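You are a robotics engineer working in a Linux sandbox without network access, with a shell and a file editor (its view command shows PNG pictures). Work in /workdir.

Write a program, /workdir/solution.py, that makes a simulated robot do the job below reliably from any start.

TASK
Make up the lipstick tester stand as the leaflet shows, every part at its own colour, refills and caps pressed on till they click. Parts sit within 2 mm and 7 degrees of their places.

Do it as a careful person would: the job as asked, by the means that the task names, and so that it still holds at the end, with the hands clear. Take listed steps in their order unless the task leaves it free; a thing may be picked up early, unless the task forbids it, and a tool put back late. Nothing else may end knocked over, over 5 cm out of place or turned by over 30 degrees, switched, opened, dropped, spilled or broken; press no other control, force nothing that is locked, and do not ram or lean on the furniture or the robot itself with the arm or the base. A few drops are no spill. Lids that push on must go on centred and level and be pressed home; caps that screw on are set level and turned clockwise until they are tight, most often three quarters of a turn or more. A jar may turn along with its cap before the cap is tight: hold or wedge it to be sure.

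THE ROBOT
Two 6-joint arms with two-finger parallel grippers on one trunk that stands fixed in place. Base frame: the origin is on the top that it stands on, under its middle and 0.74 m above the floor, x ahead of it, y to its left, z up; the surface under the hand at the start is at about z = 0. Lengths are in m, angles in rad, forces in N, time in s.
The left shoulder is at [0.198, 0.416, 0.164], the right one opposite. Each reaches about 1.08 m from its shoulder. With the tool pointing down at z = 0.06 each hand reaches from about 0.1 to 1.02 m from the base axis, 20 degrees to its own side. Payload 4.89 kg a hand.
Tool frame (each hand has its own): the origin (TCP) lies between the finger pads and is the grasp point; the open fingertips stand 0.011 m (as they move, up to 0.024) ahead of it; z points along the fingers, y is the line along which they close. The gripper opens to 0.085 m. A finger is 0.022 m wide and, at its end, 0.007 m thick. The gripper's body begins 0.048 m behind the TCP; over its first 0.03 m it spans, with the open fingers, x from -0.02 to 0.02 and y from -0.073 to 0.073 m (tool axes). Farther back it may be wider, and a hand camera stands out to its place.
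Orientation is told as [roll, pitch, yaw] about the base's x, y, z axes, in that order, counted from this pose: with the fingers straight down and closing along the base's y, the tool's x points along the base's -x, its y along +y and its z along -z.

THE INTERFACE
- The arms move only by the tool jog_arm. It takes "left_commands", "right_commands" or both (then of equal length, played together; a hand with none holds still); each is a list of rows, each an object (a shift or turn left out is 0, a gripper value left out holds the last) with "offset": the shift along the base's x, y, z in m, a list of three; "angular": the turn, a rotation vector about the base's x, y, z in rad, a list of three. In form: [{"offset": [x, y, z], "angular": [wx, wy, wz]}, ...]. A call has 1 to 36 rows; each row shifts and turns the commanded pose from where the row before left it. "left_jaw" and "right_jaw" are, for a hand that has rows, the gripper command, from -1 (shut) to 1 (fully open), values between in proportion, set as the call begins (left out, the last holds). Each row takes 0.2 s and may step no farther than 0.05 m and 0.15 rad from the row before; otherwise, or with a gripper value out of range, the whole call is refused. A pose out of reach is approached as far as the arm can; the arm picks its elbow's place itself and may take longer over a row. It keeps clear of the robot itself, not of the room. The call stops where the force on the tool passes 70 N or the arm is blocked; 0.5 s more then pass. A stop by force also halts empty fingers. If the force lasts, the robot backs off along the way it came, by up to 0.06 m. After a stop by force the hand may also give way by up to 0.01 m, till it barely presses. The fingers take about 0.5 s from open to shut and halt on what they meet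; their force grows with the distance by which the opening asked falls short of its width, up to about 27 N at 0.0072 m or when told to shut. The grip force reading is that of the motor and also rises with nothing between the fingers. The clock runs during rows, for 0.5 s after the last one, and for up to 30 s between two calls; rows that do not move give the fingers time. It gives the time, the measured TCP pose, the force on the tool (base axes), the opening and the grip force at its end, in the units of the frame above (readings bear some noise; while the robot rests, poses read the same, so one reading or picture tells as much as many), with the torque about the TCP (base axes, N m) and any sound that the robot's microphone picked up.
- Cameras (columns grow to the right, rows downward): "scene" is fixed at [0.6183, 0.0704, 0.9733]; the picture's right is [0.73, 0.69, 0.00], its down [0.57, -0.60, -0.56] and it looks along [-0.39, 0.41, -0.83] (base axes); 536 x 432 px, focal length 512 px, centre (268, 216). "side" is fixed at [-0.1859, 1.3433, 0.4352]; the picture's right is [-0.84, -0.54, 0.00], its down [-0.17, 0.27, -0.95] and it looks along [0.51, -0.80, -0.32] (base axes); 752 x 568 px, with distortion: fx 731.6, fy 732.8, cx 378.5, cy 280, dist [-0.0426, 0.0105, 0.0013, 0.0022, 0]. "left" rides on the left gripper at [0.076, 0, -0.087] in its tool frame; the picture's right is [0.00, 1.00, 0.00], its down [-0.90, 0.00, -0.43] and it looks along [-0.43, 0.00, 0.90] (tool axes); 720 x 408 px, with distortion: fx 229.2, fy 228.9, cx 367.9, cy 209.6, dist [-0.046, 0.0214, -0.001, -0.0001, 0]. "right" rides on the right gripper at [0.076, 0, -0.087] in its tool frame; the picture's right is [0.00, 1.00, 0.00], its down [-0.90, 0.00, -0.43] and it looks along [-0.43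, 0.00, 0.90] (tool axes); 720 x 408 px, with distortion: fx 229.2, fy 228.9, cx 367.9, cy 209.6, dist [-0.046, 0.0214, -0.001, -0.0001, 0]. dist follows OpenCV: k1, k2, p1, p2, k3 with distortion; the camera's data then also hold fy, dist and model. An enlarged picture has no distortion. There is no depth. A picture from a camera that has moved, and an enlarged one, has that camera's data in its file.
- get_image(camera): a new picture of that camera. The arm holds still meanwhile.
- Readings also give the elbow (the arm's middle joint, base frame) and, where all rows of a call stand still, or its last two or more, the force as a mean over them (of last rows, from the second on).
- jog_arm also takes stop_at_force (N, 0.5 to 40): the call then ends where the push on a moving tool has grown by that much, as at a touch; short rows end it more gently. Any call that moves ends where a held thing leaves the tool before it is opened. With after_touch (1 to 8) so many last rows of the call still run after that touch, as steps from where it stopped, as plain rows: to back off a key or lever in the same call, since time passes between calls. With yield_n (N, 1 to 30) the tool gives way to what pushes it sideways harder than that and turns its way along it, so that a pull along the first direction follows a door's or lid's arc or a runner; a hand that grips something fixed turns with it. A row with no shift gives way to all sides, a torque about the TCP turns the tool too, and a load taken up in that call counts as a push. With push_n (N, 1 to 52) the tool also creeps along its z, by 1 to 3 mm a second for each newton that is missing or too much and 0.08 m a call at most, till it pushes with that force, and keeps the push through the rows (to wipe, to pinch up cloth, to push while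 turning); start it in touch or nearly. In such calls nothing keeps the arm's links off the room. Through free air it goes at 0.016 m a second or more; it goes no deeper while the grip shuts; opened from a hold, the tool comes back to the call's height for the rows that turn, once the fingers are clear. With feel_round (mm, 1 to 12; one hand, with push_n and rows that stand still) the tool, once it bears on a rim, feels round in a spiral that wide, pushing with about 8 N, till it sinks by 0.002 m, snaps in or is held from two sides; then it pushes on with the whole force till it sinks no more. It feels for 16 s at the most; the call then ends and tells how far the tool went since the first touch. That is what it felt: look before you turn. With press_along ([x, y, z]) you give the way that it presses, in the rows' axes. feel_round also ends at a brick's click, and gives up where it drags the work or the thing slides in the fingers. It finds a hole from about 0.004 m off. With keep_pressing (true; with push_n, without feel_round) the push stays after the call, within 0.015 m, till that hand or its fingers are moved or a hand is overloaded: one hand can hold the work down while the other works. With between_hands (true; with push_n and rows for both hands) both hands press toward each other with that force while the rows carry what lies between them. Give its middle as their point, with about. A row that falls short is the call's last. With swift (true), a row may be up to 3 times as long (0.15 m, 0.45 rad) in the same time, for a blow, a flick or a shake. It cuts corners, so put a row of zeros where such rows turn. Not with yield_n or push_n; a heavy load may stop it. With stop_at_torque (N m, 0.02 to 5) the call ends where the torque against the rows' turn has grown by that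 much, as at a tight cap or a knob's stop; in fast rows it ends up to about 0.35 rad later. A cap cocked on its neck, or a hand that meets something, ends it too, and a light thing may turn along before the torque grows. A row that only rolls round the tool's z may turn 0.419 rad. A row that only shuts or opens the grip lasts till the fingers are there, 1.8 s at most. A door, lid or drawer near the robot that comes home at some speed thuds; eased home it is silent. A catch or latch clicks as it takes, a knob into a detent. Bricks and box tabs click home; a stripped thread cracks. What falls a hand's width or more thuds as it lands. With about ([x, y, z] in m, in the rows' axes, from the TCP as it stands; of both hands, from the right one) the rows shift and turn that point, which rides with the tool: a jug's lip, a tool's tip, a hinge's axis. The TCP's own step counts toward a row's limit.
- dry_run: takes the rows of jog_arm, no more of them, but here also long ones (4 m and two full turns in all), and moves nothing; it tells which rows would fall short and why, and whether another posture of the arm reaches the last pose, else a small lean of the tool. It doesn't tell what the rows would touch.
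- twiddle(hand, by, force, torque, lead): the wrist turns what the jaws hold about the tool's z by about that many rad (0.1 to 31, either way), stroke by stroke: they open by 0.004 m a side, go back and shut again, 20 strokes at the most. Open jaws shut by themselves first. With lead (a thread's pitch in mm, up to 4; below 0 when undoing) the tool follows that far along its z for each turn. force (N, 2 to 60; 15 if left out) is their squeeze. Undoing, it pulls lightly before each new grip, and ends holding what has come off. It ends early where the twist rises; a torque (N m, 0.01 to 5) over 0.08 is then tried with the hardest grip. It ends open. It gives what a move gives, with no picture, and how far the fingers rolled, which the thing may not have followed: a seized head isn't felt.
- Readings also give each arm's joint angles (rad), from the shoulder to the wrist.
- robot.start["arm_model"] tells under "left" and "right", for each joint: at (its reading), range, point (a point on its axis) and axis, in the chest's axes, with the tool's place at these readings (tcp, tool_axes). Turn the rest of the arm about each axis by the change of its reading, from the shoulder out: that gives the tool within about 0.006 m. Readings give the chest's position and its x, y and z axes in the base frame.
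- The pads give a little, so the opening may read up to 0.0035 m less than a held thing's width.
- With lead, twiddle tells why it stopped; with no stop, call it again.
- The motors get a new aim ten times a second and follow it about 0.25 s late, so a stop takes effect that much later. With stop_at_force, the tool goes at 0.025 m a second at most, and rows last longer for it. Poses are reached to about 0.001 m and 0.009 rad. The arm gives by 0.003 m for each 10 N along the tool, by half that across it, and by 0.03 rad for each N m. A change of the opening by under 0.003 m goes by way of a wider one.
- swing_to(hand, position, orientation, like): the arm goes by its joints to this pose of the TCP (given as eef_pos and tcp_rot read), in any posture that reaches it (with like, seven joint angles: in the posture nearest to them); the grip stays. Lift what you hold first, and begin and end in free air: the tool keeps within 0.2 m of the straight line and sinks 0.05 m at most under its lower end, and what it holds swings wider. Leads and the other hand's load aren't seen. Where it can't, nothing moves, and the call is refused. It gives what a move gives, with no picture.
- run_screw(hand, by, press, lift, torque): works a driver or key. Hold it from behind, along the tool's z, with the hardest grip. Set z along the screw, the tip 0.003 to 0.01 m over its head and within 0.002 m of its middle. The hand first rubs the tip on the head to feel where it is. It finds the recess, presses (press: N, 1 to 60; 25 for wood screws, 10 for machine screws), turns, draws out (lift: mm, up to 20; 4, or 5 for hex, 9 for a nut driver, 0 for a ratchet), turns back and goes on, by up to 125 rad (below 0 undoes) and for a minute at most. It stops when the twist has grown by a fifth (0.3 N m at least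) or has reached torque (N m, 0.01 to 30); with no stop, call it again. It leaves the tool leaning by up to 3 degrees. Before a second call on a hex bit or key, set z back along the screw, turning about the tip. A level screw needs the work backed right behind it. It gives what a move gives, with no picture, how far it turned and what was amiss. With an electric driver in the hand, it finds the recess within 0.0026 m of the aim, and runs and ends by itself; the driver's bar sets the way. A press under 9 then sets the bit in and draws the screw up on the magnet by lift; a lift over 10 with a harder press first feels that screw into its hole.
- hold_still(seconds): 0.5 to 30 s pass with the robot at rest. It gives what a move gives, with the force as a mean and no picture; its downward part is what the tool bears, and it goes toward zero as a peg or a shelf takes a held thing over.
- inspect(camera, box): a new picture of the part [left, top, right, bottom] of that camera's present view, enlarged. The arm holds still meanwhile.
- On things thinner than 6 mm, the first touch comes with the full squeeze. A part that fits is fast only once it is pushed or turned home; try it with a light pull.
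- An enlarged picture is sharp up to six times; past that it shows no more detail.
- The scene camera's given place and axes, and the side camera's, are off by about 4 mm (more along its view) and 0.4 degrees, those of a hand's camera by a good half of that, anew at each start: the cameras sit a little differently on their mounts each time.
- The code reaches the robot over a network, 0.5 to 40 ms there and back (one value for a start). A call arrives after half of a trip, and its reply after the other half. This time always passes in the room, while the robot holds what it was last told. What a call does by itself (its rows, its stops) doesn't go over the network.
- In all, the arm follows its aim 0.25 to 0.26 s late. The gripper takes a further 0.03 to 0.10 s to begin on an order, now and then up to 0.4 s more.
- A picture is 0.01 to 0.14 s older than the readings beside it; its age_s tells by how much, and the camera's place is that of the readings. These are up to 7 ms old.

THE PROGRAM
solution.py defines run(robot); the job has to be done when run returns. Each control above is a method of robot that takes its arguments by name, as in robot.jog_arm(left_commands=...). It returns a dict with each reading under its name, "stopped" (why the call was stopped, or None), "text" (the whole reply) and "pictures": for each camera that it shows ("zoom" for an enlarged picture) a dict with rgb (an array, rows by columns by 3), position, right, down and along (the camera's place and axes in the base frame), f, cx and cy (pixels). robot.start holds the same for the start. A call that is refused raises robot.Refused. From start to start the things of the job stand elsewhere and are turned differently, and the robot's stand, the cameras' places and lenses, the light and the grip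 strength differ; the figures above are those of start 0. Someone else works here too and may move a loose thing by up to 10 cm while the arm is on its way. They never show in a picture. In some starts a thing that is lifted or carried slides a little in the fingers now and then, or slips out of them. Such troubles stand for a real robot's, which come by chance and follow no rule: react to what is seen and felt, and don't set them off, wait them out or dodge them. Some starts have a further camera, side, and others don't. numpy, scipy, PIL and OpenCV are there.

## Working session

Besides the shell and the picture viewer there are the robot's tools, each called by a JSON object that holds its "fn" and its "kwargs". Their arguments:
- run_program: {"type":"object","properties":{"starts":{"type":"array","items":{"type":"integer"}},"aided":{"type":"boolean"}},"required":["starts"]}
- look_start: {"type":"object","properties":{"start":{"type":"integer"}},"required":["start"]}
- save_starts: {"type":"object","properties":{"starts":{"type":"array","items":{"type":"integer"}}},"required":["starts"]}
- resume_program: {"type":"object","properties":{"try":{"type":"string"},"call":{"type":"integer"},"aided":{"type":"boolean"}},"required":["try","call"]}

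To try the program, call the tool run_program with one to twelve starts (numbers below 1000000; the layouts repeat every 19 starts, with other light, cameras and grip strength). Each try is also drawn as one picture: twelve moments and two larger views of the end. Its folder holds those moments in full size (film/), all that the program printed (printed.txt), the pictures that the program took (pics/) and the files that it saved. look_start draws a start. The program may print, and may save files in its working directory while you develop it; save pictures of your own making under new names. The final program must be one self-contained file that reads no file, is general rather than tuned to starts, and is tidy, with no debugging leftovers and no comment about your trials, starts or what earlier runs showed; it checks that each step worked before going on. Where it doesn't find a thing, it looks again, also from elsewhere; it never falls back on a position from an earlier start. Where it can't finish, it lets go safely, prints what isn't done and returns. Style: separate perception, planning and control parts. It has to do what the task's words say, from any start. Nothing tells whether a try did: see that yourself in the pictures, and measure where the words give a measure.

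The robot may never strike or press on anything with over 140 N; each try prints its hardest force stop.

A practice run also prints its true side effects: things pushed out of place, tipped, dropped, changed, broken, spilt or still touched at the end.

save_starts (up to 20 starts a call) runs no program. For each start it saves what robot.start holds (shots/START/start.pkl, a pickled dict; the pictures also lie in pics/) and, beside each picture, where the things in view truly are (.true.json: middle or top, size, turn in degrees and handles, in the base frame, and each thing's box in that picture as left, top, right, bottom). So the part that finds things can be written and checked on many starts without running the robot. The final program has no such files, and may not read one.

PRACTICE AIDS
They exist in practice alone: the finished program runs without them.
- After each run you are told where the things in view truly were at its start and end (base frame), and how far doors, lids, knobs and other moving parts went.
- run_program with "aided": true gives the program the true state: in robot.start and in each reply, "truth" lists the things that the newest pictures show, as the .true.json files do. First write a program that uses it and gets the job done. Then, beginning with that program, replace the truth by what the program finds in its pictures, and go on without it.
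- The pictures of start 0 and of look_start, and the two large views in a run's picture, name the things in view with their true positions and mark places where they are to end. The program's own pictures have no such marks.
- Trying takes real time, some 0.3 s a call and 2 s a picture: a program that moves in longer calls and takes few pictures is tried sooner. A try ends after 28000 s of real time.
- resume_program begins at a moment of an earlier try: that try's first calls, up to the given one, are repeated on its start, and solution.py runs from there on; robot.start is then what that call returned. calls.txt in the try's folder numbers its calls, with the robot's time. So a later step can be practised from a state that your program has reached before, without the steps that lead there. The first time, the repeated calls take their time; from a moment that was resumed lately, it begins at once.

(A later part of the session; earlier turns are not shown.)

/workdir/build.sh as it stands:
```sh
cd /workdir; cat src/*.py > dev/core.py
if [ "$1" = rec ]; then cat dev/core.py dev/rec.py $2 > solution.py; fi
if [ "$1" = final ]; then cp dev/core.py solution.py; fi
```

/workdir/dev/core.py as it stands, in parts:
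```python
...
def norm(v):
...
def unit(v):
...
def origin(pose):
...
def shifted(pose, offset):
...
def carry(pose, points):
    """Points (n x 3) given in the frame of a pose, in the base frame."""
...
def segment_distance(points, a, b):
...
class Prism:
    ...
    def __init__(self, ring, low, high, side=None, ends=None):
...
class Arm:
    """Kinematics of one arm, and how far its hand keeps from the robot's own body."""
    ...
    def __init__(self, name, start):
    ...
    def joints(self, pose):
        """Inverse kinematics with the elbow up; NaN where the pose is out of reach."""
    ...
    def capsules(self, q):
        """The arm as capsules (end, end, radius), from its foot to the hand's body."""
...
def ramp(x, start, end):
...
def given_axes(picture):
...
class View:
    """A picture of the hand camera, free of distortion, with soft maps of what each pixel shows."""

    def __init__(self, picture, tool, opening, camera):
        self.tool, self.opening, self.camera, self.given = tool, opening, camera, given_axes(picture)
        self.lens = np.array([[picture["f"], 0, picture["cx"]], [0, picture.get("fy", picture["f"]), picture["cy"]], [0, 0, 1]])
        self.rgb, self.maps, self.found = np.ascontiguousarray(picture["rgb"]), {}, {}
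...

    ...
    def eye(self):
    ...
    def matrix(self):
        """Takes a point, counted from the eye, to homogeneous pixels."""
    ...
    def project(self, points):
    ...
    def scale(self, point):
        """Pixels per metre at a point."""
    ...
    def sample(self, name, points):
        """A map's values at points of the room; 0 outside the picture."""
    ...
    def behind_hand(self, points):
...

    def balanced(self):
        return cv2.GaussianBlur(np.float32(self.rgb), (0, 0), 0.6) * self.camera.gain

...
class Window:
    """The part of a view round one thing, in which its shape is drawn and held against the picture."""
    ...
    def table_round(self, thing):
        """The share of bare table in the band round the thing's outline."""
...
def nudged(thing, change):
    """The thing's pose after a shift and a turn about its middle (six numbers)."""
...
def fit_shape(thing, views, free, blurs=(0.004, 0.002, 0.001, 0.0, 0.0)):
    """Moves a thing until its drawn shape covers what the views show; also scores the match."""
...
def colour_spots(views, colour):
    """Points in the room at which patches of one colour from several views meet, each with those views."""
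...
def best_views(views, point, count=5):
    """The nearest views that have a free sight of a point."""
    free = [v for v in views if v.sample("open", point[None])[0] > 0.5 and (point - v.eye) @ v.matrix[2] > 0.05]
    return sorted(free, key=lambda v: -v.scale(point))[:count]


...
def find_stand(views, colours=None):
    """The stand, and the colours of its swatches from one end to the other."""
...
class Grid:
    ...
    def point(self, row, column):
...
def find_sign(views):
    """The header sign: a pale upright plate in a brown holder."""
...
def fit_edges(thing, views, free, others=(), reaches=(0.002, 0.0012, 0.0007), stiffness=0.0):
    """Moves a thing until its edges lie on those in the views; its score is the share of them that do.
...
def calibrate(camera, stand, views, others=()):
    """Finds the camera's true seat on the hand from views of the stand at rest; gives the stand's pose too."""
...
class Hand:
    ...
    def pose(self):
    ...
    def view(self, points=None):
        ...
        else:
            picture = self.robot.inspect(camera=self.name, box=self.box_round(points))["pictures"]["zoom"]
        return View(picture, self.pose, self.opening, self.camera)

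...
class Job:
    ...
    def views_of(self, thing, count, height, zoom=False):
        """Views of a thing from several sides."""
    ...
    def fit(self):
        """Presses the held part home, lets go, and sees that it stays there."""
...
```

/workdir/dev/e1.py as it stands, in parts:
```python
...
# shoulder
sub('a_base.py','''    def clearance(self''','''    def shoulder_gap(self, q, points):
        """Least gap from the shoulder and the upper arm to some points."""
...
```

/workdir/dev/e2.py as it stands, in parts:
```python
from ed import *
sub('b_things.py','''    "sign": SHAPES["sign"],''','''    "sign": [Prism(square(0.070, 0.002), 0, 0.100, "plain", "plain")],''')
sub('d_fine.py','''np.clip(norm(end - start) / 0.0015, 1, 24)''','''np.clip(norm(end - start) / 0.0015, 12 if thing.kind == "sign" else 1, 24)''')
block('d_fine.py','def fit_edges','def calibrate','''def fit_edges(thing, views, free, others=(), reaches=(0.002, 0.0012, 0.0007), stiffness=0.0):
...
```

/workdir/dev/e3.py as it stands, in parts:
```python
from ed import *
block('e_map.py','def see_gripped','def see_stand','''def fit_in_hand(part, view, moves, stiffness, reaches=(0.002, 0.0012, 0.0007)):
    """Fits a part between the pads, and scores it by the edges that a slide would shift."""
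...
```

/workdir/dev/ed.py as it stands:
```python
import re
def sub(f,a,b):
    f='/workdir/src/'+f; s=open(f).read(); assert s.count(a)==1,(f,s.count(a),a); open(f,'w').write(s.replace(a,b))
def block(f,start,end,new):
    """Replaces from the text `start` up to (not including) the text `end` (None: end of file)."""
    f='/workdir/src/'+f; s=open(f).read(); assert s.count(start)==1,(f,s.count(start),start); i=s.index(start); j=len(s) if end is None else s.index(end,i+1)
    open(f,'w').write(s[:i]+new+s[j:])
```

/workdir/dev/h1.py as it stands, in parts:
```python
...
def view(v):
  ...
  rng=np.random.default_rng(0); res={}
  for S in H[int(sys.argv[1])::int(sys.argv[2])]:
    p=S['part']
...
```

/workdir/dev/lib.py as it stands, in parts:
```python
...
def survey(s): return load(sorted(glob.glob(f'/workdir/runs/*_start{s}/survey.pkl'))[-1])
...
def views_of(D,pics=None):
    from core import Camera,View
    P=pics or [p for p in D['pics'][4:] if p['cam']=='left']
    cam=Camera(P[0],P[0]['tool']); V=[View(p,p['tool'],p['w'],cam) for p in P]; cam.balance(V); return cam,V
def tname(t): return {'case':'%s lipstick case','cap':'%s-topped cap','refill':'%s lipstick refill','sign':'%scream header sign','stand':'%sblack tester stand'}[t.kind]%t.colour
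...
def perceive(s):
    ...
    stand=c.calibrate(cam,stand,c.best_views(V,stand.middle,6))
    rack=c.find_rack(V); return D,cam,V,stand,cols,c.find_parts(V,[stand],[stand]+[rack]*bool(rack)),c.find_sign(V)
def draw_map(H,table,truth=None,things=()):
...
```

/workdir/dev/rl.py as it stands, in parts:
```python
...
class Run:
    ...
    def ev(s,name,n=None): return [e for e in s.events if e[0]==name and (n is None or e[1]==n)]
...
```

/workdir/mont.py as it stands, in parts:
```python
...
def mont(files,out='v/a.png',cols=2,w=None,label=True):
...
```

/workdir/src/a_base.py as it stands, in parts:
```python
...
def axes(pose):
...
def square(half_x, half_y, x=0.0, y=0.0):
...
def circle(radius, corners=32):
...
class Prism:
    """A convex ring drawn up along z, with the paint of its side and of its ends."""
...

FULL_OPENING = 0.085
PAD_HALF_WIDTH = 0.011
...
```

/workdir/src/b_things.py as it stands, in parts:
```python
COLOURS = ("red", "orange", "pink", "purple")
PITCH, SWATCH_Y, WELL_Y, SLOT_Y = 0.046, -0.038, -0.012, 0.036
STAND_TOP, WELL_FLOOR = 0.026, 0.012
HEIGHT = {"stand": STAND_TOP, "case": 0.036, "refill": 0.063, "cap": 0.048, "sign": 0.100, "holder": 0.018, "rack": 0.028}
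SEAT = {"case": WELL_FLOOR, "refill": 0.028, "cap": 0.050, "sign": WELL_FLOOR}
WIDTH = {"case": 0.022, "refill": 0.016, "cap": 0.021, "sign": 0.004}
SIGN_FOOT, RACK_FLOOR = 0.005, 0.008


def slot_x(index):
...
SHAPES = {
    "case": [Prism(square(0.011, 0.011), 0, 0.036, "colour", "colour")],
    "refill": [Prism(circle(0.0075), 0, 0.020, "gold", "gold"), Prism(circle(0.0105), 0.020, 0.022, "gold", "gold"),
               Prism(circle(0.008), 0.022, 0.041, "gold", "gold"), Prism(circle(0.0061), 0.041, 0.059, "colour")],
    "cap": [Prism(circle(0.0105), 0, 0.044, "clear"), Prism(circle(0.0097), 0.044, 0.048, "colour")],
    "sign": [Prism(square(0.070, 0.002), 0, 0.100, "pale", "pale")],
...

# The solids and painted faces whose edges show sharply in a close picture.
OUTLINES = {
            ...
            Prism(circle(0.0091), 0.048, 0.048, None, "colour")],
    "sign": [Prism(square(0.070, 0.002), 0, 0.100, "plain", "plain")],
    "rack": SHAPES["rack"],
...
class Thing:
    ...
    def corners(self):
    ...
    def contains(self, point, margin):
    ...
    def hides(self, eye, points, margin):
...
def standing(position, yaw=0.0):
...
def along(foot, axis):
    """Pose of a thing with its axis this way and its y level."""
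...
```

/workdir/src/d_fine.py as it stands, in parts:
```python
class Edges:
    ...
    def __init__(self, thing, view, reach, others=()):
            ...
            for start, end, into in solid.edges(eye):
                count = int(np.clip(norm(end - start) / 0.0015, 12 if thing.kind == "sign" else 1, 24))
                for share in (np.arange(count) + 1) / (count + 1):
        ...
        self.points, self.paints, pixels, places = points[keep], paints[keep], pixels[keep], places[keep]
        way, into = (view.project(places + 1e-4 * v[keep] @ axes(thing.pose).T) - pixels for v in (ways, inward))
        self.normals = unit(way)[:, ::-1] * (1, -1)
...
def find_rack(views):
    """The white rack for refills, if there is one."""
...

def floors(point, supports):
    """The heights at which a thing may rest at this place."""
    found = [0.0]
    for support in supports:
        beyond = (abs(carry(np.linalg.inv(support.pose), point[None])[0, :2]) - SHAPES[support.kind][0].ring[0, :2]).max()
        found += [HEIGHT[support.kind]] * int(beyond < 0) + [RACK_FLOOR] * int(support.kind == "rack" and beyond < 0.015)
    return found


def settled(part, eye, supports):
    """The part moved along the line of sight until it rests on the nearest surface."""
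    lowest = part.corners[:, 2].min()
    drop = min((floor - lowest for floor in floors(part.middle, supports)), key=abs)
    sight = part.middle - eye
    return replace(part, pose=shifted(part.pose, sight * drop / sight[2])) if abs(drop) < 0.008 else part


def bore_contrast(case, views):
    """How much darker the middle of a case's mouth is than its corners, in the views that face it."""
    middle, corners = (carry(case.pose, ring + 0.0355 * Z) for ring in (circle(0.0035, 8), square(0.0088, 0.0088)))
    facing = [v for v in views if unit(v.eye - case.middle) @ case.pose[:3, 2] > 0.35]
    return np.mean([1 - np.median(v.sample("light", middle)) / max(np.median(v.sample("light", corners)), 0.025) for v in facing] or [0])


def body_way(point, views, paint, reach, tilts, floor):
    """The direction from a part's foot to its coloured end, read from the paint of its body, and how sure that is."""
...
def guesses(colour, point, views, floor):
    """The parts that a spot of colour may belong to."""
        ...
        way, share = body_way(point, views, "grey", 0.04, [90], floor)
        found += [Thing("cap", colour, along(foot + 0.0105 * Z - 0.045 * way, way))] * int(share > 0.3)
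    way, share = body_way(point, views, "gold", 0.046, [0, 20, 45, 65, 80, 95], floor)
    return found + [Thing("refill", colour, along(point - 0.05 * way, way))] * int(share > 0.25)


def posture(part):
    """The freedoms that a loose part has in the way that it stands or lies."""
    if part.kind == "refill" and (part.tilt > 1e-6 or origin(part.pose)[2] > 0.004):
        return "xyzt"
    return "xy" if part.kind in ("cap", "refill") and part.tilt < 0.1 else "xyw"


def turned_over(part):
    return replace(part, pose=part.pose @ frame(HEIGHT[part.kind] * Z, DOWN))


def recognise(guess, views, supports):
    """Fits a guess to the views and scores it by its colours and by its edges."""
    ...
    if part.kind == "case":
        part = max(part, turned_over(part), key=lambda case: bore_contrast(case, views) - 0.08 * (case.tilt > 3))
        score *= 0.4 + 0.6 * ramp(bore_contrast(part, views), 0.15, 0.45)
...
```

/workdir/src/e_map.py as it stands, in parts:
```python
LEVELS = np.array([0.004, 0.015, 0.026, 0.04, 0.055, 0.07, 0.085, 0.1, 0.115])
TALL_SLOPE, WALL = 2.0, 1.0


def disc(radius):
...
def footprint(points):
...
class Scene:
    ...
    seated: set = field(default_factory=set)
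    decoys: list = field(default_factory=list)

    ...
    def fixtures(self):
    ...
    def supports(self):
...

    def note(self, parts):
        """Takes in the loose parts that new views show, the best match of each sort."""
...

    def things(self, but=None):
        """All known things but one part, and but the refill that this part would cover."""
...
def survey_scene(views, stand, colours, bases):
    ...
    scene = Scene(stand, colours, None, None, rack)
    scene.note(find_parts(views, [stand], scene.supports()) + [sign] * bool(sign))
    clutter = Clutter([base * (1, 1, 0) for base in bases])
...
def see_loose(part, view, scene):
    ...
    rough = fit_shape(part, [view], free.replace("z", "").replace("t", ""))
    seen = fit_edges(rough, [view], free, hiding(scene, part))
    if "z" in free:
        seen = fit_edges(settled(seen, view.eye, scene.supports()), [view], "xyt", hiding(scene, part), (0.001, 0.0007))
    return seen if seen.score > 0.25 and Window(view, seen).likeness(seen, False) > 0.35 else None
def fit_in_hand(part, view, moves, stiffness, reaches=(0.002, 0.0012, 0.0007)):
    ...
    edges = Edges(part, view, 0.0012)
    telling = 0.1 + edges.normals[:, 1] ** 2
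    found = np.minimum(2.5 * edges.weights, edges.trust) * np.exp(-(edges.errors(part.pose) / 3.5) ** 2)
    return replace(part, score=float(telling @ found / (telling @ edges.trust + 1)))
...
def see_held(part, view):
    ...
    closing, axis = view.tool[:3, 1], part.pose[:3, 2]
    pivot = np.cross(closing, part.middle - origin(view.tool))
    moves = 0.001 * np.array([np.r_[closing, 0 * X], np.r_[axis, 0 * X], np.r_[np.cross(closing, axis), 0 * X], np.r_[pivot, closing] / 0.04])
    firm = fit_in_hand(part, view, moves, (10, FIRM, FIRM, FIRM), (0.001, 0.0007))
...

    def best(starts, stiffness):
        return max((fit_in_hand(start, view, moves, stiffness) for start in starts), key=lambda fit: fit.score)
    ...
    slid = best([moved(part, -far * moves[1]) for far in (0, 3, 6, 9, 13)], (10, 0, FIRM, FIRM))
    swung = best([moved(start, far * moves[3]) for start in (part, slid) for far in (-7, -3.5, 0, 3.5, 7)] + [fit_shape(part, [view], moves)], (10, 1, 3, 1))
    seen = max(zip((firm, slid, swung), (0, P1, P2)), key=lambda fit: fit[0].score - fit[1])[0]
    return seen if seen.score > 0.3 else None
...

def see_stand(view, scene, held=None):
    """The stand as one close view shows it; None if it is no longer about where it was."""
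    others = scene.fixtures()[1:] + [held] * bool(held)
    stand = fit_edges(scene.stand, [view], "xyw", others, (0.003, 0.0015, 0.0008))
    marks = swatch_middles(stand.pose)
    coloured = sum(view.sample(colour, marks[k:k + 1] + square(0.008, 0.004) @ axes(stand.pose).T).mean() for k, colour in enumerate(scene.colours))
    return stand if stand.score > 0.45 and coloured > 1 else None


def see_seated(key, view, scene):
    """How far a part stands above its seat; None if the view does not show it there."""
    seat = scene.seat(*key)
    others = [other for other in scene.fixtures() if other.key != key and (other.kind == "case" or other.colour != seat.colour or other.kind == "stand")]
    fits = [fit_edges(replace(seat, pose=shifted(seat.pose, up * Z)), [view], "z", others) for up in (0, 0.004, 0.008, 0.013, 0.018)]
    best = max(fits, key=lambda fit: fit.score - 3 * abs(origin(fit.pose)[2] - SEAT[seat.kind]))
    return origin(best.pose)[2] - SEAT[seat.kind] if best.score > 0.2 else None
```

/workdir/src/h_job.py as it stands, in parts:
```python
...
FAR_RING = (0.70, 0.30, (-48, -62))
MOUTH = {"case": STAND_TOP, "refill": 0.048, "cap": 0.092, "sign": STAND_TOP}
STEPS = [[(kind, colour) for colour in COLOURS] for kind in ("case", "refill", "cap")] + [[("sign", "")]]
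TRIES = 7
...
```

View /workdir/v/a.png

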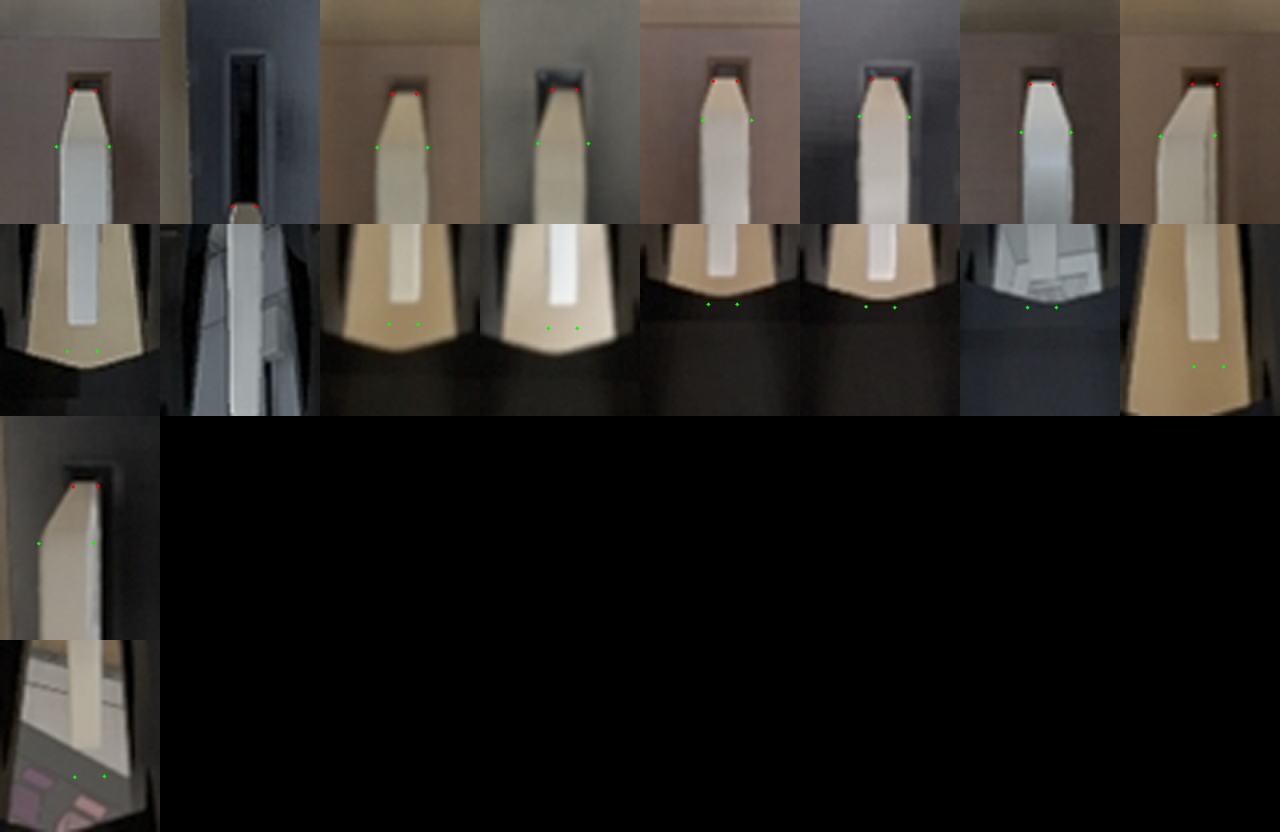

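```bash
cd /workdir/dev; OMP_NUM_THREADS=1 python3 - <<'E'
from lib import *
from core import *
ims=[]
for s in (4,9,11):
    D=survey(s); cam,V=views_of(D); stand,cols=find_stand(V); calibrate(cam,stand,best_views(V,stand.middle,6)); sg=find_sign(V)
    v=max(best_views(V,sg.middle,12),key=lambda v:abs(unit(v.eye-sg.middle)@sg.pose[:3,1])*v.scale(sg.middle))
    side=np.sign((v.eye-sg.middle)@sg.pose[:3,1]); xs,zs=np.meshgrid(np.arange(-.08,.08,.0004),np.arange(.11,-.01,-.0004))
    P=v.project(carry(sg.pose,np.c_[side*-xs.ravel(),0*xs.ravel()+side*.002,zs.ravel()])).reshape(xs.shape+(2,))
    ims.append(cv2.remap(v.rgb[...,::-1].copy(),np.float32(P),None,cv2.INTER_CUBIC))
mont(ims,'/workdir/v/a.png',3,w=400)
E
```

```text
(no output)
```

View /workdir/v/a.png

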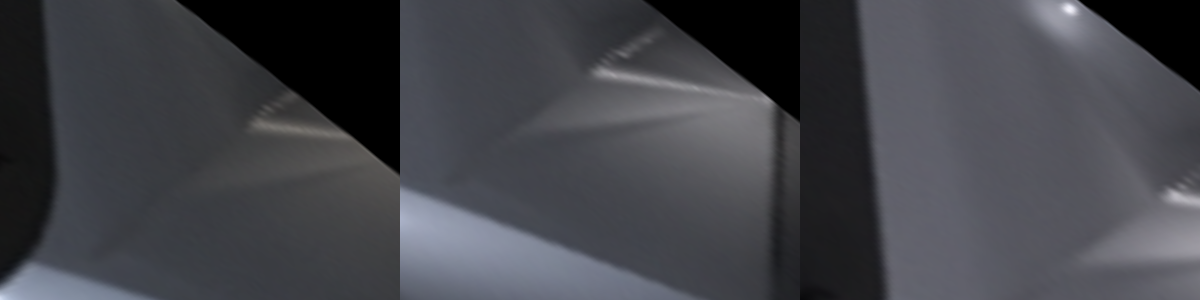

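```bash
cd /workdir/dev; cat > e4.py <<'E'
from ed import *
sub('c_see.py','''    def __init__(self, picture, tool, opening, camera):
        self.tool, self.opening, self.camera, self.given = tool, opening, camera, given_axes(picture)
''','''    def __init__(self, picture, tool, opening, camera, arm=()):
        self.tool, self.opening, self.camera, self.arm, self.given = tool, opening, camera, arm, given_axes(picture)
''')
sub('c_see.py','''    def balanced(self):''','''    def shows(self, point):
        """Whether a point is in the picture, with neither the hand nor the arm before it."""
        sight = np.linspace(self.eye, point, 20)
        return ((point - self.eye) @ self.matrix[2] > 0.05 and self.sample("open", point[None])[0] > 0.5
                and all(segment_distance(sight, a, b).min() > 0.75 * radius for a, b, radius in self.arm))

    def balanced(self):''')
sub('c_see.py','''    free = [v for v in views if v.sample("open", point[None])[0] > 0.5 and (point - v.eye) @ v.matrix[2] > 0.05]
    return sorted(free, key=lambda v: -v.scale(point))[:count]''','''    return sorted((v for v in views if v.shows(point)), key=lambda v: -v.scale(point))[:count]''')
sub('g_hand.py','View(picture, self.pose, self.opening, self.camera)','View(picture, self.pose, self.opening, self.camera, self.arm.capsules(self.q)[:5])')
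E
python3 e4.py; cd ..; sh build.sh; cd dev; python3 - <<'E'
s=open('lib.py').read()
s=s.replace("from core import Camera,View\n","from core import Camera,View,Arm\n    arm=Arm('left',D['start'])\n").replace("View(p,p['tool'],p['w'],cam)","View(p,p['tool'],p['w'],cam,arm.capsules(arm.joints(p['tool']))[:5])")
open('lib.py','w').write(s)
E
OMP_NUM_THREADS=1 python3 - <<'E'
from lib import *
from core import *
ims=[]
for s in (4,9,11):
    D=survey(s); cam,V=views_of(D); stand,cols=find_stand(V); calibrate(cam,stand,best_views(V,stand.middle,6)); sg=find_sign(V)
    v=max(best_views(V,sg.middle,12),key=lambda v:abs(unit(v.eye-sg.middle)@sg.pose[:3,1])*v.scale(sg.middle))
    side=np.sign((v.eye-sg.middle)@sg.pose[:3,1]); xs,zs=np.meshgrid(np.arange(-.08,.08,.0004),np.arange(.11,-.01,-.0004))
    P=v.project(carry(sg.pose,np.c_[side*-xs.ravel(),0*xs.ravel()+side*.002,zs.ravel()])).reshape(xs.shape+(2,))
    ims.append(cv2.remap(v.rgb[...,::-1].copy(),np.float32(P),None,cv2.INTER_CUBIC))
mont(ims,'/workdir/v/a.png',3,w=400)
E
```

```text
(no output)
```

View /workdir/v/a.png

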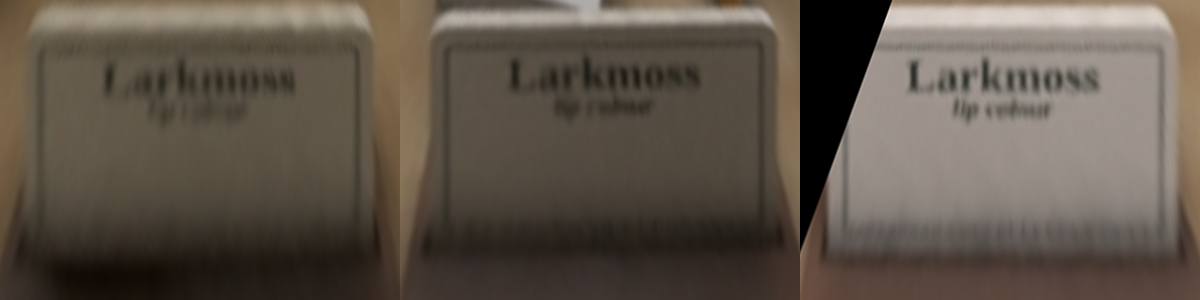

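```bash
cd /workdir/dev; OMP_NUM_THREADS=1 python3 - <<'E'
from lib import *
from core import *
ims=[]
for s in (4,9):
  D=survey(s); cam,V=views_of(D); stand,cols=find_stand(V); calibrate(cam,stand,best_views(V,stand.middle,6)); sg=find_sign(V)
  for side in (1,-1):
    v=max(best_views(V,sg.middle,12),key=lambda v:side*(unit(v.eye-sg.middle)@sg.pose[:3,1])*v.scale(sg.middle))
    xs,zs=np.meshgrid(np.arange(-.08,.08,.0005),np.arange(.11,-.01,-.0005))
    P=v.project(carry(sg.pose,np.c_[side*-xs.ravel(),0*xs.ravel()+side*.002,zs.ravel()])).reshape(xs.shape+(2,))
    ims.append(cv2.remap(v.rgb[...,::-1].copy(),np.float32(P),None,cv2.INTER_CUBIC))
mont(ims,'/workdir/v/a.png',4,w=280)
E
```

```text
(no output)
```

View /workdir/v/a.png

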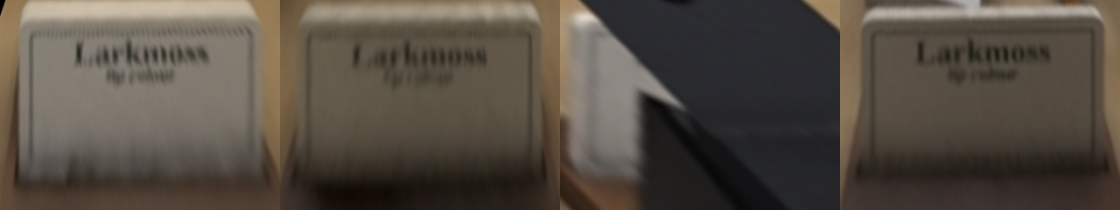

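```bash
cd /workdir/dev; cat > e5.py <<'E'
from ed import *
sub('a_base.py','''FULL_OPENING = 0.085''','''class Plate(Prism):
    """A ring in x and z drawn out along y; it only serves to give edges."""

    def edges(self, eye):
        return super().edges(eye[[0, 2, 1]])[..., [0, 2, 1]]


FULL_OPENING = 0.085''')
sub('b_things.py','''[Prism(square(0.070, 0.002), 0, 0.100, "plain", "plain")],''','''[Plate(SIGN_RING, -0.002, 0.002, "plain", "plain")],''')
sub('b_things.py','''# The solids and painted faces''','''SIGN_RING = np.concatenate([[(-0.07, 0, 0), (0.07, 0, 0)], circle(0.01, 24)[:7] + (0.06, 0.09, 0), circle(0.01, 24)[6:13] + (-0.06, 0.09, 0)])

# The solids and painted faces''')
sub('d_fine.py','''12 if thing.kind == "sign" else 1, 24)''','''12 if thing.kind == "sign" and start[1] != end[1] else 1, 24)''')
sub('d_fine.py','''        way, into = (view''','''        self.ways = ways[keep]
        way, into = (view''')
sub('e_map.py','''    telling = 0.1 + edges.normals[:, 1] ** 2
''','''    telling = 0.05 + (edges.ways @ axes(part.pose).T @ view.tool[:3, 1]) ** 2
''')
E
python3 e5.py; cd ..; sh build.sh; cd dev; sed -i "s/for S in H\[int(sys.argv\[1\])::int(sys.argv\[2\])\]:/for S in [S for S in H if S['part'].kind in sys.argv[1]]*int(sys.argv[2]):/" h1.py; OMP_NUM_THREADS=1 python3 h1.py sign 3 | sort | uniq; OMP_NUM_THREADS=1 python3 - <<'E'
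from rl import *
import glob
for f in sorted(glob.glob('/workdir/runs/01[12]_*/rec.pkl')):
    R=Run(f.split('/')[-2])
    for e in R.ev('see_loose'):
        p=e[2][0]
        if p.kind=='sign':
            r=c.see_loose(p,R.view(e),e[2][2]); T=e[5][tname(p)]['centre']; print(f[14:26],(1e3*(p.middle-T)).round(1),r and (1e3*(r.middle-T)).round(1),r and round(r.score,2))
E
```

```text
('sign', 'axial') 12 lat [0.3 0.5 0.5] ax [0.4 2.7 3. ] ang [0.2 0.2 0.2] s [0.02 0.03 0.04]
('sign', 'grip') 12 lat [0.2 0.7 0.7] ax [0.5 0.9 0.9] ang [0. 0. 0.] s [0.87 0.87 0.9 ]
('sign', 'same') 24 lat [0.2 0.4 0.4] ax [0.2 0.4 0.4] ang [0.1 0.1 0.1] s [-0.11 -0.08  0.05]
('sign', 'swing') 12 lat [ 3.4  5.4 12.7] ax [2.7 4.1 7.2] ang [2.4 3.7 6.8] s [-0.03 -0.01  0.05]
011_start2/r [ 0.3 -1.3 -0. ] [-0.5  2.5 -0. ] 0.85
012_start10/ [-0.8  2.1 -0. ] [-0.4  0.6 -0. ] 0.98
012_start11/ [-1.3  0.6 -0. ] [-0.6  1.  -0. ] 0.98
012_start3/r [-0.5 -0.1  0. ] [ 0.1 -0.6  0. ] 0.98
012_start4/r [-0.3  0.3  0. ] [0.1 2.3 0. ] 0.81
```

```bash
cd /workdir/dev; cat > e6.py <<'E'
from ed import *
sub('e_map.py','''np.r_[pivot, closing] / 0.04])''','''np.r_[pivot, closing] / lever])''')
sub('e_map.py','''    pivot = np.cross(closing, part.middle - origin(view.tool))
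''','''    pivot, lever = np.cross(closing, part.middle - origin(view.tool)), norm(origin(part.pose) - origin(view.tool))
''')
sub('e_map.py','''    swung = best([moved(start, far * moves[3]) for start in (part, slid) for far in (-7, -3.5, 0, 3.5, 7)] + [fit_shape(part, [view], moves)], (10, 1, 3, 1))
''','''    swings = 3 * np.arange(-int(75 * lever), int(75 * lever) + 1)
    swung = best([moved(start, far * moves[3]) for start in (part, slid) for far in swings] + [fit_shape(part, [view], moves)], (10, 1, 5, 0.5))
    swung = best([moved(swung, far * moves[1]) for far in (0, -3, 3, -6)], (10, 0.5, 5, 0.5))
''')
sub('e_map.py','''    seen = fit_edges(rough, [view], free, hiding(scene, part))
''','''    seen = max((fit_edges(start, [view], free, hiding(scene, part)) for start in (part, rough)), key=lambda fit: fit.score)
''')
E
python3 e6.py; cd ..; sh build.sh; cd dev; OMP_NUM_THREADS=1 python3 h1.py sign 3 | sort | uniq &  OMP_NUM_THREADS=1 python3 h1.py caserefill 1 | grep -v "^grip"; wait
```

```text
('sign', 'axial') 12 lat [0.2 0.4 0.4] ax [0.4 2.6 2.9] ang [0.1 0.1 0.1] s [0.02 0.03 0.04]
('sign', 'grip') 12 lat [0.2 0.7 0.7] ax [0.5 0.9 0.9] ang [0. 0. 0.] s [0.87 0.87 0.9 ]
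('sign', 'same') 24 lat [0.1 0.3 0.4] ax [0.2 0.4 0.4] ang [0.1 0.1 0.1] s [-0.11 -0.08  0.04]
('sign', 'swing') 12 lat [ 3.3  4.8 12.7] ax [1.9 3.4 7.2] ang [2.4 3.1 6.8] s [-0.03 -0.01  0.06]
same 012_start10 77 purple case lean 10 [  4.47 -13.6    0.05   0.22] ref 0.59 true [-4.  -1.4 14. ] 1
same 012_start6 137 pink case lean 72 [  3.16 -11.5    8.77  -0.  ] ref 0.60 true [7.7 3.8 7.3] 0
('case', 'axial') 41 lat [0.2 0.5 4.5] ax [ 0.4  3.2 13.6] ang [0.3 0.7 1.9] s [-0.33 -0.04  0.04]
('case', 'grip') 41 lat [0.7 1.3 8.7] ax [ 0.4  0.8 25.3] ang [0. 0. 0.] s [0.52 0.64 0.85]
('case', 'same') 76 lat [0.3 0.5 4.5] ax [ 0.1  0.2 13.6] ang [0.2 0.5 8.8] s [-0.27 -0.06  0.03]
('case', 'swing') 41 lat [0.6 3.7 8.6] ax [ 1.1  4.1 10. ] ang [1.7 5.3 9. ] s [-0.32 -0.03  0.05]
('refill', 'axial') 36 lat [0.1 0.3 2.6] ax [0.3 2.7 5.7] ang [0.1 0.2 1.8] s [-0.21 -0.08  0.01]
('refill', 'grip') 36 lat [0.6 1.  4.8] ax [0.3 1.  2. ] ang [0. 0. 0.] s [0.51 0.69 0.81]
('refill', 'same') 70 lat [0.2 0.3 0.4] ax [0.1 0.1 0.2] ang [0.  0.1 0.3] s [-0.21 -0.08  0.  ]
('refill', 'swing') 36 lat [0.4 3.  7.5] ax [0.5 1.9 8. ] ang [0.5 3.7 9.8] s [-0.2  -0.08  0.02]
```

```bash
cd /workdir/dev; cat > e7.py <<'E'
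from ed import *
block('e_map.py','    def best(starts, stiffness)','def see_stand','''    def best(start, move, offsets, stiffness):
        starts = (replace(start, pose=nudged(start, far * move)) for far in offsets)
        return max((fit_in_hand(start, view, moves, stiffness) for start in starts), key=lambda fit: fit.score)
    swings, loose = 3 * np.arange(-int(75 * lever), int(75 * lever) + 1), (10, 0.5, FIRM, 0.5)
    slid = best(part, moves[1], (0, -3, -6, -9, -13), (10, 0, FIRM, FIRM))
    swung = max(best(part, moves[3], swings, loose), best(slid, moves[3], swings, loose), key=lambda fit: fit.score)
    swung = best(swung, moves[1], (0, -3, 3, -6), loose)
    anyhow = best(fit_shape(part, [view], moves), moves[2], (0, -2, 2), (10, 1, 1, 1))
    seen = max(zip((firm, slid, swung, anyhow), (0, 0.08, 0.15, 0.22)), key=lambda fit: fit[0].score - fit[1])[0]
    return seen if seen.score > 0.3 else None


''')
sub('e_map.py','TALL_SLOPE, WALL = 2.0, 1.0','TALL_SLOPE, WALL = 2.0, 1.0\nFIRM = 60')
E
python3 e7.py; cd ..; sh build.sh; cd dev; (OMP_NUM_THREADS=1 python3 h1.py sign 3 | sort | uniq;OMP_NUM_THREADS=1 python3 h1.py cap 1) &  OMP_NUM_THREADS=1 python3 h1.py caserefill 1 | grep -v "^grip"; wait
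```

```text
('sign', 'axial') 12 lat [0.2 0.4 0.4] ax [0.4 2.6 2.9] ang [0.1 0.1 0.1] s [0.02 0.03 0.04]
('sign', 'grip') 12 lat [0.2 0.7 0.7] ax [0.5 0.9 0.9] ang [0. 0. 0.] s [0.87 0.87 0.9 ]
('sign', 'same') 24 lat [0.1 0.3 0.4] ax [0.2 0.4 0.4] ang [0.1 0.1 0.1] s [-0.11 -0.08  0.04]
('sign', 'swing') 12 lat [ 3.3  4.8 12.7] ax [1.9 3.4 7.2] ang [2.2 3.1 6.8] s [-0.03 -0.01  0.06]
('cap', 'axial') 27 lat [0.1 0.2 0.3] ax [0.1 0.3 0.3] ang [0.1 0.2 0.2] s [-0.18 -0.07  0.  ]
('cap', 'grip') 27 lat [0.5 1.  1.4] ax [0.2 0.5 0.7] ang [0. 0. 0.] s [0.82 0.9  0.94]
('cap', 'same') 54 lat [0.2 0.2 0.3] ax [0.1 0.1 0.2] ang [0.1 0.2 0.2] s [-0.19 -0.07  0.  ]
('cap', 'swing') 27 lat [0.4 2.2 2.6] ax [0.2 0.7 1.2] ang [0.3 3.3 4. ] s [-0.18 -0.11 -0.  ]
same 012_start10 77 purple case lean 10 [ 3.2  -7.66  3.66  0.11] ref 0.59 true [-4.  -1.4 14. ] 1
same 012_start6 137 pink case lean 72 [  3.16 -11.5    8.77  -0.  ] ref 0.60 true [7.7 3.8 7.3] 0
('case', 'axial') 41 lat [0.2 0.5 3.2] ax [0.4 3.2 7.4] ang [0.3 1.3 3.8] s [-0.33 -0.03  0.04]
('case', 'grip') 41 lat [0.7 1.3 8.7] ax [ 0.4  0.8 25.3] ang [0. 0. 0.] s [0.52 0.64 0.85]
('case', 'same') 76 lat [0.3 0.5 3.2] ax [ 0.1  0.2 11.5] ang [0.2 0.5 8.8] s [-0.27 -0.06  0.03]
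('case', 'swing') 41 lat [ 0.6  3.7 19.3] ax [ 0.9  3.7 10. ] ang [ 0.9  5.3 22.6] s [-0.22 -0.03  0.04]
('refill', 'axial') 36 lat [0.1 0.3 1.9] ax [0.3 1.9 5.7] ang [0.1 0.2 2.2] s [-0.21 -0.08  0.01]
('refill', 'grip') 36 lat [0.6 1.  4.8] ax [0.3 1.  2. ] ang [0. 0. 0.] s [0.51 0.69 0.81]
('refill', 'same') 70 lat [0.2 0.3 0.4] ax [0.1 0.1 0.2] ang [0.  0.1 0.3] s [-0.21 -0.08  0.  ]
('refill', 'swing') 36 lat [0.3 3.  7.5] ax [0.4 1.7 8. ] ang [0.5 3.7 9.8] s [-0.19 -0.08  0.02]
```

```bash
cd /workdir/dev; cat > e8.py <<'E'
from ed import *
# ---- parts
block('d_fine.py','def floors','def bore_contrast','''def floors(point, supports):
    """The heights at which a thing may rest at this place."""
    found = [0.0]
    for support in supports:
        inside = carry(np.linalg.inv(support.pose), point[None])[0, :2]
        beyond = (abs(inside) - SHAPES[support.kind][0].ring[0, :2]).max()
        found += [HEIGHT[support.kind]] * int(beyond < 0) + [RACK_FLOOR] * int(support.kind == "rack" and beyond < 0.015)
        found += [WELL_FLOOR] * int(support.kind == "stand" and any(norm(inside - (slot_x(k), WELL_Y)) < 0.012 for k in range(4)))
    return found


def settled(refill, eye, supports):
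    """A refill moved along the line of sight until it rests on the nearest surface, flat if it is nearly so."""
    lowest = refill.corners[:, 2].min()
    floor = min(floors(refill.middle, supports), key=lambda floor: abs(floor - lowest))
    if abs(floor - lowest) > 0.008:
        return refill
    if abs(refill.tilt - FLAT_REFILL) < 0.22:
        way = np.sin(FLAT_REFILL) * unit(refill.pose[:3, 2] * (1, 1, 0)) + np.cos(FLAT_REFILL) * Z
        refill = replace(refill, pose=along(refill.middle - HEIGHT["refill"] / 2 * way, way))
    sight = refill.middle - eye
    return replace(refill, pose=shifted(refill.pose, sight * (floor - refill.corners[:, 2].min()) / sight[2]))


''')
sub('b_things.py','SIGN_FOOT, RACK_FLOOR = 0.005, 0.008','SIGN_FOOT, RACK_FLOOR = 0.005, 0.008\nFLAT_REFILL = np.radians(97)')
sub('d_fine.py','for v in facing] or [0])','for v in facing] or [0.12])')
sub('d_fine.py','key=lambda case: bore_contrast(case, views) - 0.08 * (case.tilt > 3))','key=lambda case: bore_contrast(case, views))')
sub('d_fine.py','''        found += [Thing("cap", colour, along(foot + 0.0105 * Z - 0.045 * way, way))] * int(share > 0.3)
''','''        found += [Thing("cap", colour, along(foot + 0.0105 * Z - 0.045 * way, way))] * int(share > 0.3)
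    if -0.004 < height < 0.012:
        found.append(turned_over(Thing("cap", colour, standing(foot))))
''')
block('d_fine.py','def posture','def turned_over','''def posture(part):
    """The freedoms that a loose part has in the way that it stands or lies."""
    upright = abs(part.pose[2, 2]) > 1 - 1e-9
    if part.kind == "refill" and not (upright and origin(part.pose)[2] < 0.004) and abs(part.tilt - FLAT_REFILL) > 1e-6:
        return "xyzt"
    return "xy" if part.kind in ("cap", "refill") and upright else "xyw"


''')
block('d_fine.py','def recognise',None,'''def colour_share(part, views):
    """How much of the colour that the views show on a part's painted end is its own."""
    end = SHAPES[part.kind][-1].points
    points = carry(part.pose, (end + end.mean(0)) / 2)
    amounts = {colour: sum(v.sample(colour, points).sum() for v in views) for colour in COLOURS}
    return amounts[part.colour] / (sum(amounts.values()) + 1e-3)


def recognise(guess, views, supports):
    """Fits a guess to the views and scores it by its colours and by its edges."""
    part = fit_shape(guess, views, "xyzt" if guess.kind == "refill" else posture(guess))
    if part.score < 0.2:
        return part
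    shape_score = part.score
    if part.kind == "refill" and part.tilt < 0.35:
        floor = min(floors(part.middle, supports), key=lambda floor: abs(floor - origin(part.pose)[2]))
        part = replace(part, pose=standing(part.middle * (1, 1, 0) + floor * Z))
    part = fit_edges(part, views[:3], posture(part), reaches=(0.003, 0.002))
    if part.kind == "refill":
        part = settled(part, views[0].eye, supports)
    score = (shape_score + part.score) / 2 * ramp(colour_share(part, views), 0.1, 0.6)
    if part.kind == "case":
        part = max(part, turned_over(part), key=lambda case: bore_contrast(case, views))
        score *= 0.5 + 0.5 * ramp(bore_contrast(part, views), 0.15, 0.45)
    return replace(part, score=float(score) * (1 if part.tilt < 0.3 or part.kind == "refill" else 0.8))


def candidates(views, fixtures, supports):
    """All that may be a loose case, refill or cap in the views."""
    for colour in COLOURS:
        for point, seen_in in colour_spots(views, colour):
            if any(thing.contains(point, 0.004) for thing in fixtures):
                continue
            near, nearest = seen_in[:5], best_views(views, point, 4)
            if max(COLOURS, key=lambda name: sum(v.sample(name, point + circle(0.002, 6)).sum() for v in nearest)) != colour:
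                continue
            for floor in set(floors(point, supports)) - {RACK_FLOOR}:
                for guess in guesses(colour, point, near, floor):
                    if floor or guess.kind == "refill" or max(Window(v, guess).table_round(guess) for v in near) > 0.3:
                        yield recognise(guess, near, supports)


def find_parts(views, scene):
    """The loose cases, refills and caps that the views show: at most one of each sort, and one in each place."""
    def merit(part):
        known = scene.loose.get(part.key)
        expected = bool(known) and norm(known.middle - part.middle) < 0.008
        rejected = sum(other.key == part.key and norm(other.middle - part.middle) < 0.015 for other in scene.rejected)
        return max(part.score - 0.2 + 0.1 * expected - 0.15 * rejected, 0) ** 2

    parts = [part for part in candidates(views, scene.fixtures(), scene.supports()) if part.score > 0.25 and part.key not in scene.seated]
    keys, places, best = sorted({part.key for part in parts}), [], {}
    for part in sorted(parts, key=lambda part: -part.score):
        place = next((k for k, other in enumerate(places) if segment_distance(part.middle, *other.ends) < 0.016), len(places))
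        places += [part] * (place == len(places))
        best.setdefault((place, keys.index(part.key)), part)
    merits = np.zeros((len(places), len(keys)))
    for cell, part in best.items():
        merits[cell] = merit(part)
    return [best[cell] for cell in zip(*linear_sum_assignment(merits, maximize=True)) if merits[cell] > 0]
''')
# ---- scene
sub('e_map.py','    decoys: list = field(default_factory=list)','    rejected: list = field(default_factory=list)')
block('e_map.py','    def note(self','    def things','''    def over_seat(self, part):
        """Whether a part stands in its seat, home or not."""
        offset = origin(part.pose) - origin(self.seat(*part.key).pose)
        return norm(offset[:2]) < 0.003 and offset[2] < MOUTH[part.kind] - SEAT[part.kind] - 0.004 and part.tilt < 0.1

    def topmost(self):
        """The seated parts that have no other seated on them."""
        above = {"case": "refill", "refill": "cap"}
        return [(kind, colour) for kind, colour in sorted(self.seated) if (above.get(kind), colour) not in self.seated]

    def note(self, parts):
        """Takes in loose parts that new views show; what was taken for clutter in their places is dropped."""
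        for part in parts:
            if part.key not in self.loose and self.clutter is not None:
                self.clutter[cv2.dilate(np.uint8(footprint(part.corners)), disc(0.012)) > 0] = 0
            self.loose[part.key] = part
            if part.kind == "sign" and abs(origin(part.pose)[2] - SIGN_FOOT) < 0.002 and part.tilt < 0.1:
                self.holder = Thing("holder", "", shifted(part.pose, -SIGN_FOOT * Z))

''')
sub('b_things.py','WIDTH = {','MOUTH = {"case": STAND_TOP, "refill": 0.048, "cap": 0.092, "sign": STAND_TOP}\nWIDTH = {')
sub('e_map.py','find_parts(views, [stand], scene.supports())','find_parts(views, scene)')
sub('e_map.py','''        seen = fit_edges(settled(seen, view.eye, scene.supports()), [view], "xyt", hiding(scene, part), (0.001, 0.0007))''','''        seen = settled(seen, view.eye, scene.supports())
        seen = fit_edges(seen, [view], posture(seen).replace("z", ""), hiding(scene, part), (0.001, 0.0007))''')
block('e_map.py','def see_stand',None,'''def see_stand(view, scene, held=None):
    """The stand as one close view shows it: the known one if the view shows too little of it, None if it has moved."""
    others = scene.fixtures()[1:] + [held] * bool(held)

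    def shown(points):
        hidden = np.any([view.behind_hand(points)] + [other.hides(view.eye, points, 0.002) for other in others], 0)
        return points[~hidden & (abs(view.project(points) - view.size / 2) < view.size / 2 - 3).all(1)]
    stand = fit_edges(scene.stand, [view], "xyw", others, (0.003, 0.0015, 0.0008))
    marks = [shown(carry(stand.pose, square(0.008, 0.004, slot_x(k), SWATCH_Y) + STAND_TOP * Z)) for k in range(4)]
    coloured = np.concatenate([view.sample(colour, points) for colour, points in zip(scene.colours, marks)])
    if len(coloured) > 2 and coloured.mean() < 0.3:
        return None
    return stand if len(coloured) > 5 and stand.score > 0.6 else scene.stand


def see_seated(key, views, scene):
    """A part as it stands in its seat, home or higher; None if the views do not show it there."""
    seat = scene.seat(*key)
    others = [other for other in scene.fixtures() if other.key != key and other.key != ("refill", seat.colour)]
    fits = [fit_edges(replace(seat, pose=shifted(seat.pose, up * Z)), views, "xyz", others, stiffness=(20, 20, 0))
            for up in (0, 0.004, 0.008, 0.012)]
    best = max(fits, key=lambda fit: fit.score - 10 * norm(fit.middle - seat.middle))
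    return best if best.score > 0.3 else None
''')
E
python3 e8.py; cd ..; sed -i '/^MOUTH = /d' src/h_job.py; sh build.sh; cd dev; python3 - <<'E'
s=open('lib.py').read()
s=s.replace("rack=c.find_rack(V); return D,cam,V,stand,cols,c.find_parts(V,[stand],[stand]+[rack]*bool(rack)),c.find_sign(V)","rack=c.find_rack(V); return D,cam,V,stand,cols,c.find_parts(V,c.Scene(stand,cols,None,None,rack)),c.find_sign(V)")
open('lib.py','w').write(s)
E
export OMP_NUM_THREADS=1; python3 p1.py 0 1 2 3 4 5 6 7 8 9 > a.txt 2>&1 & python3 p1.py 10 11 12 13 14 15 16 17 18 > b.txt 2>&1; wait; cat a.txt b.txt | cut -c1-220
```

```text
0 6s case 0.63/0.7 cap 0.58/0.8 refill 0.59/1.0 sign 0.91/0.8 bore 0.63 yaw 1 [(97, 98)]   []
1 5s case 0.49/1.8 cap 0.47/1.5 refill 0.42/1.0 sign 0.68/1.1 bore 0.57 yaw 3 []   []
2 6s case 0.67/0.8 cap 0.63/1.1 refill 0.61/1.3 sign 0.75/1.2 bore 0.62 yaw 1 []   []
3 6s case 0.59/1.0 cap 0.58/1.1 refill 0.56/1.5 sign 0.67/1.5 bore 0.61 yaw 1 []   []
4 5s case 0.61/0.6 cap 0.62/0.8 refill 0.60/2.5 sign 0.89/0.7 bore 0.55 yaw 1 [(6, 6)]   []
5 5s case 0.55/1.1 cap 0.54/1.1 refill 0.49/1.2 sign 0.50/0.7 bore 0.62 yaw 3 []   []
6 6s case 0.63/1.0 cap 0.62/1.2 refill 0.49/1.4 sign 0.80/0.9 bore 0.64 yaw 4 [(97, 97)]   []
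7 5s case 0.64/1.5 cap 0.60/1.6 refill 0.61/1.3 sign 0.88/0.8 bore 0.64 yaw 1 []   []
8 6s case 0.50/0.8 cap 0.54/0.8 refill 0.45/1.2 sign 0.80/1.1 bore 0.63 yaw 1 [(97, 96)]   []
9 5s case 0.68/1.2 cap 0.59/1.1 refill 0.44/2.4 sign 0.71/1.8 bore 0.58 yaw 2 [(3, 0)]   []
10 6s case 0.56/1.0 cap 0.52/0.4 refill 0.41/3.4 sign 0.91/1.4 bore 0.41 yaw 3 [(97, 98)]   []
11 5s case 0.48/1.0 cap 0.55/0.7 refill 0.52/1.5 sign 0.84/1.7 bore 0.62 yaw 3 []   []
12 6s case 0.71/0.9 cap 0.58/1.1 refill 0.54/1.5 sign 0.78/0.8 bore 0.63 yaw 4 [(67, 68)]   []
13 5s case 0.57/1.1 cap 0.59/1.5 refill 0.50/1.7 sign 0.87/0.5 bore 0.53 yaw 4 []   []
14 6s case 0.58/1.4 cap 0.59/0.6 refill 0.54/0.9 sign 0.73/2.3 bore 0.67 yaw 2 []   []
15 5s case 0.70/0.7 cap 0.63/1.0 refill 0.56/1.9 sign 0.78/0.4 bore 0.70 yaw 2 []   []
16 6s case 0.70/1.3 cap 0.60/1.0 refill 0.56/1.3 sign 0.82/0.7 bore 0.69 yaw 2 [(4, 4)]   []
17 5s case 0.62/1.3 cap 0.53/1.9 refill 0.46/1.4 sign 0.83/1.1 bore 0.64 yaw 3 []   []
18 6s case 0.60/1.2 cap 0.58/1.4 refill 0.42/2.7 sign 0.78/1.4 bore 0.64 yaw 2 [(97, 97)]   []
```

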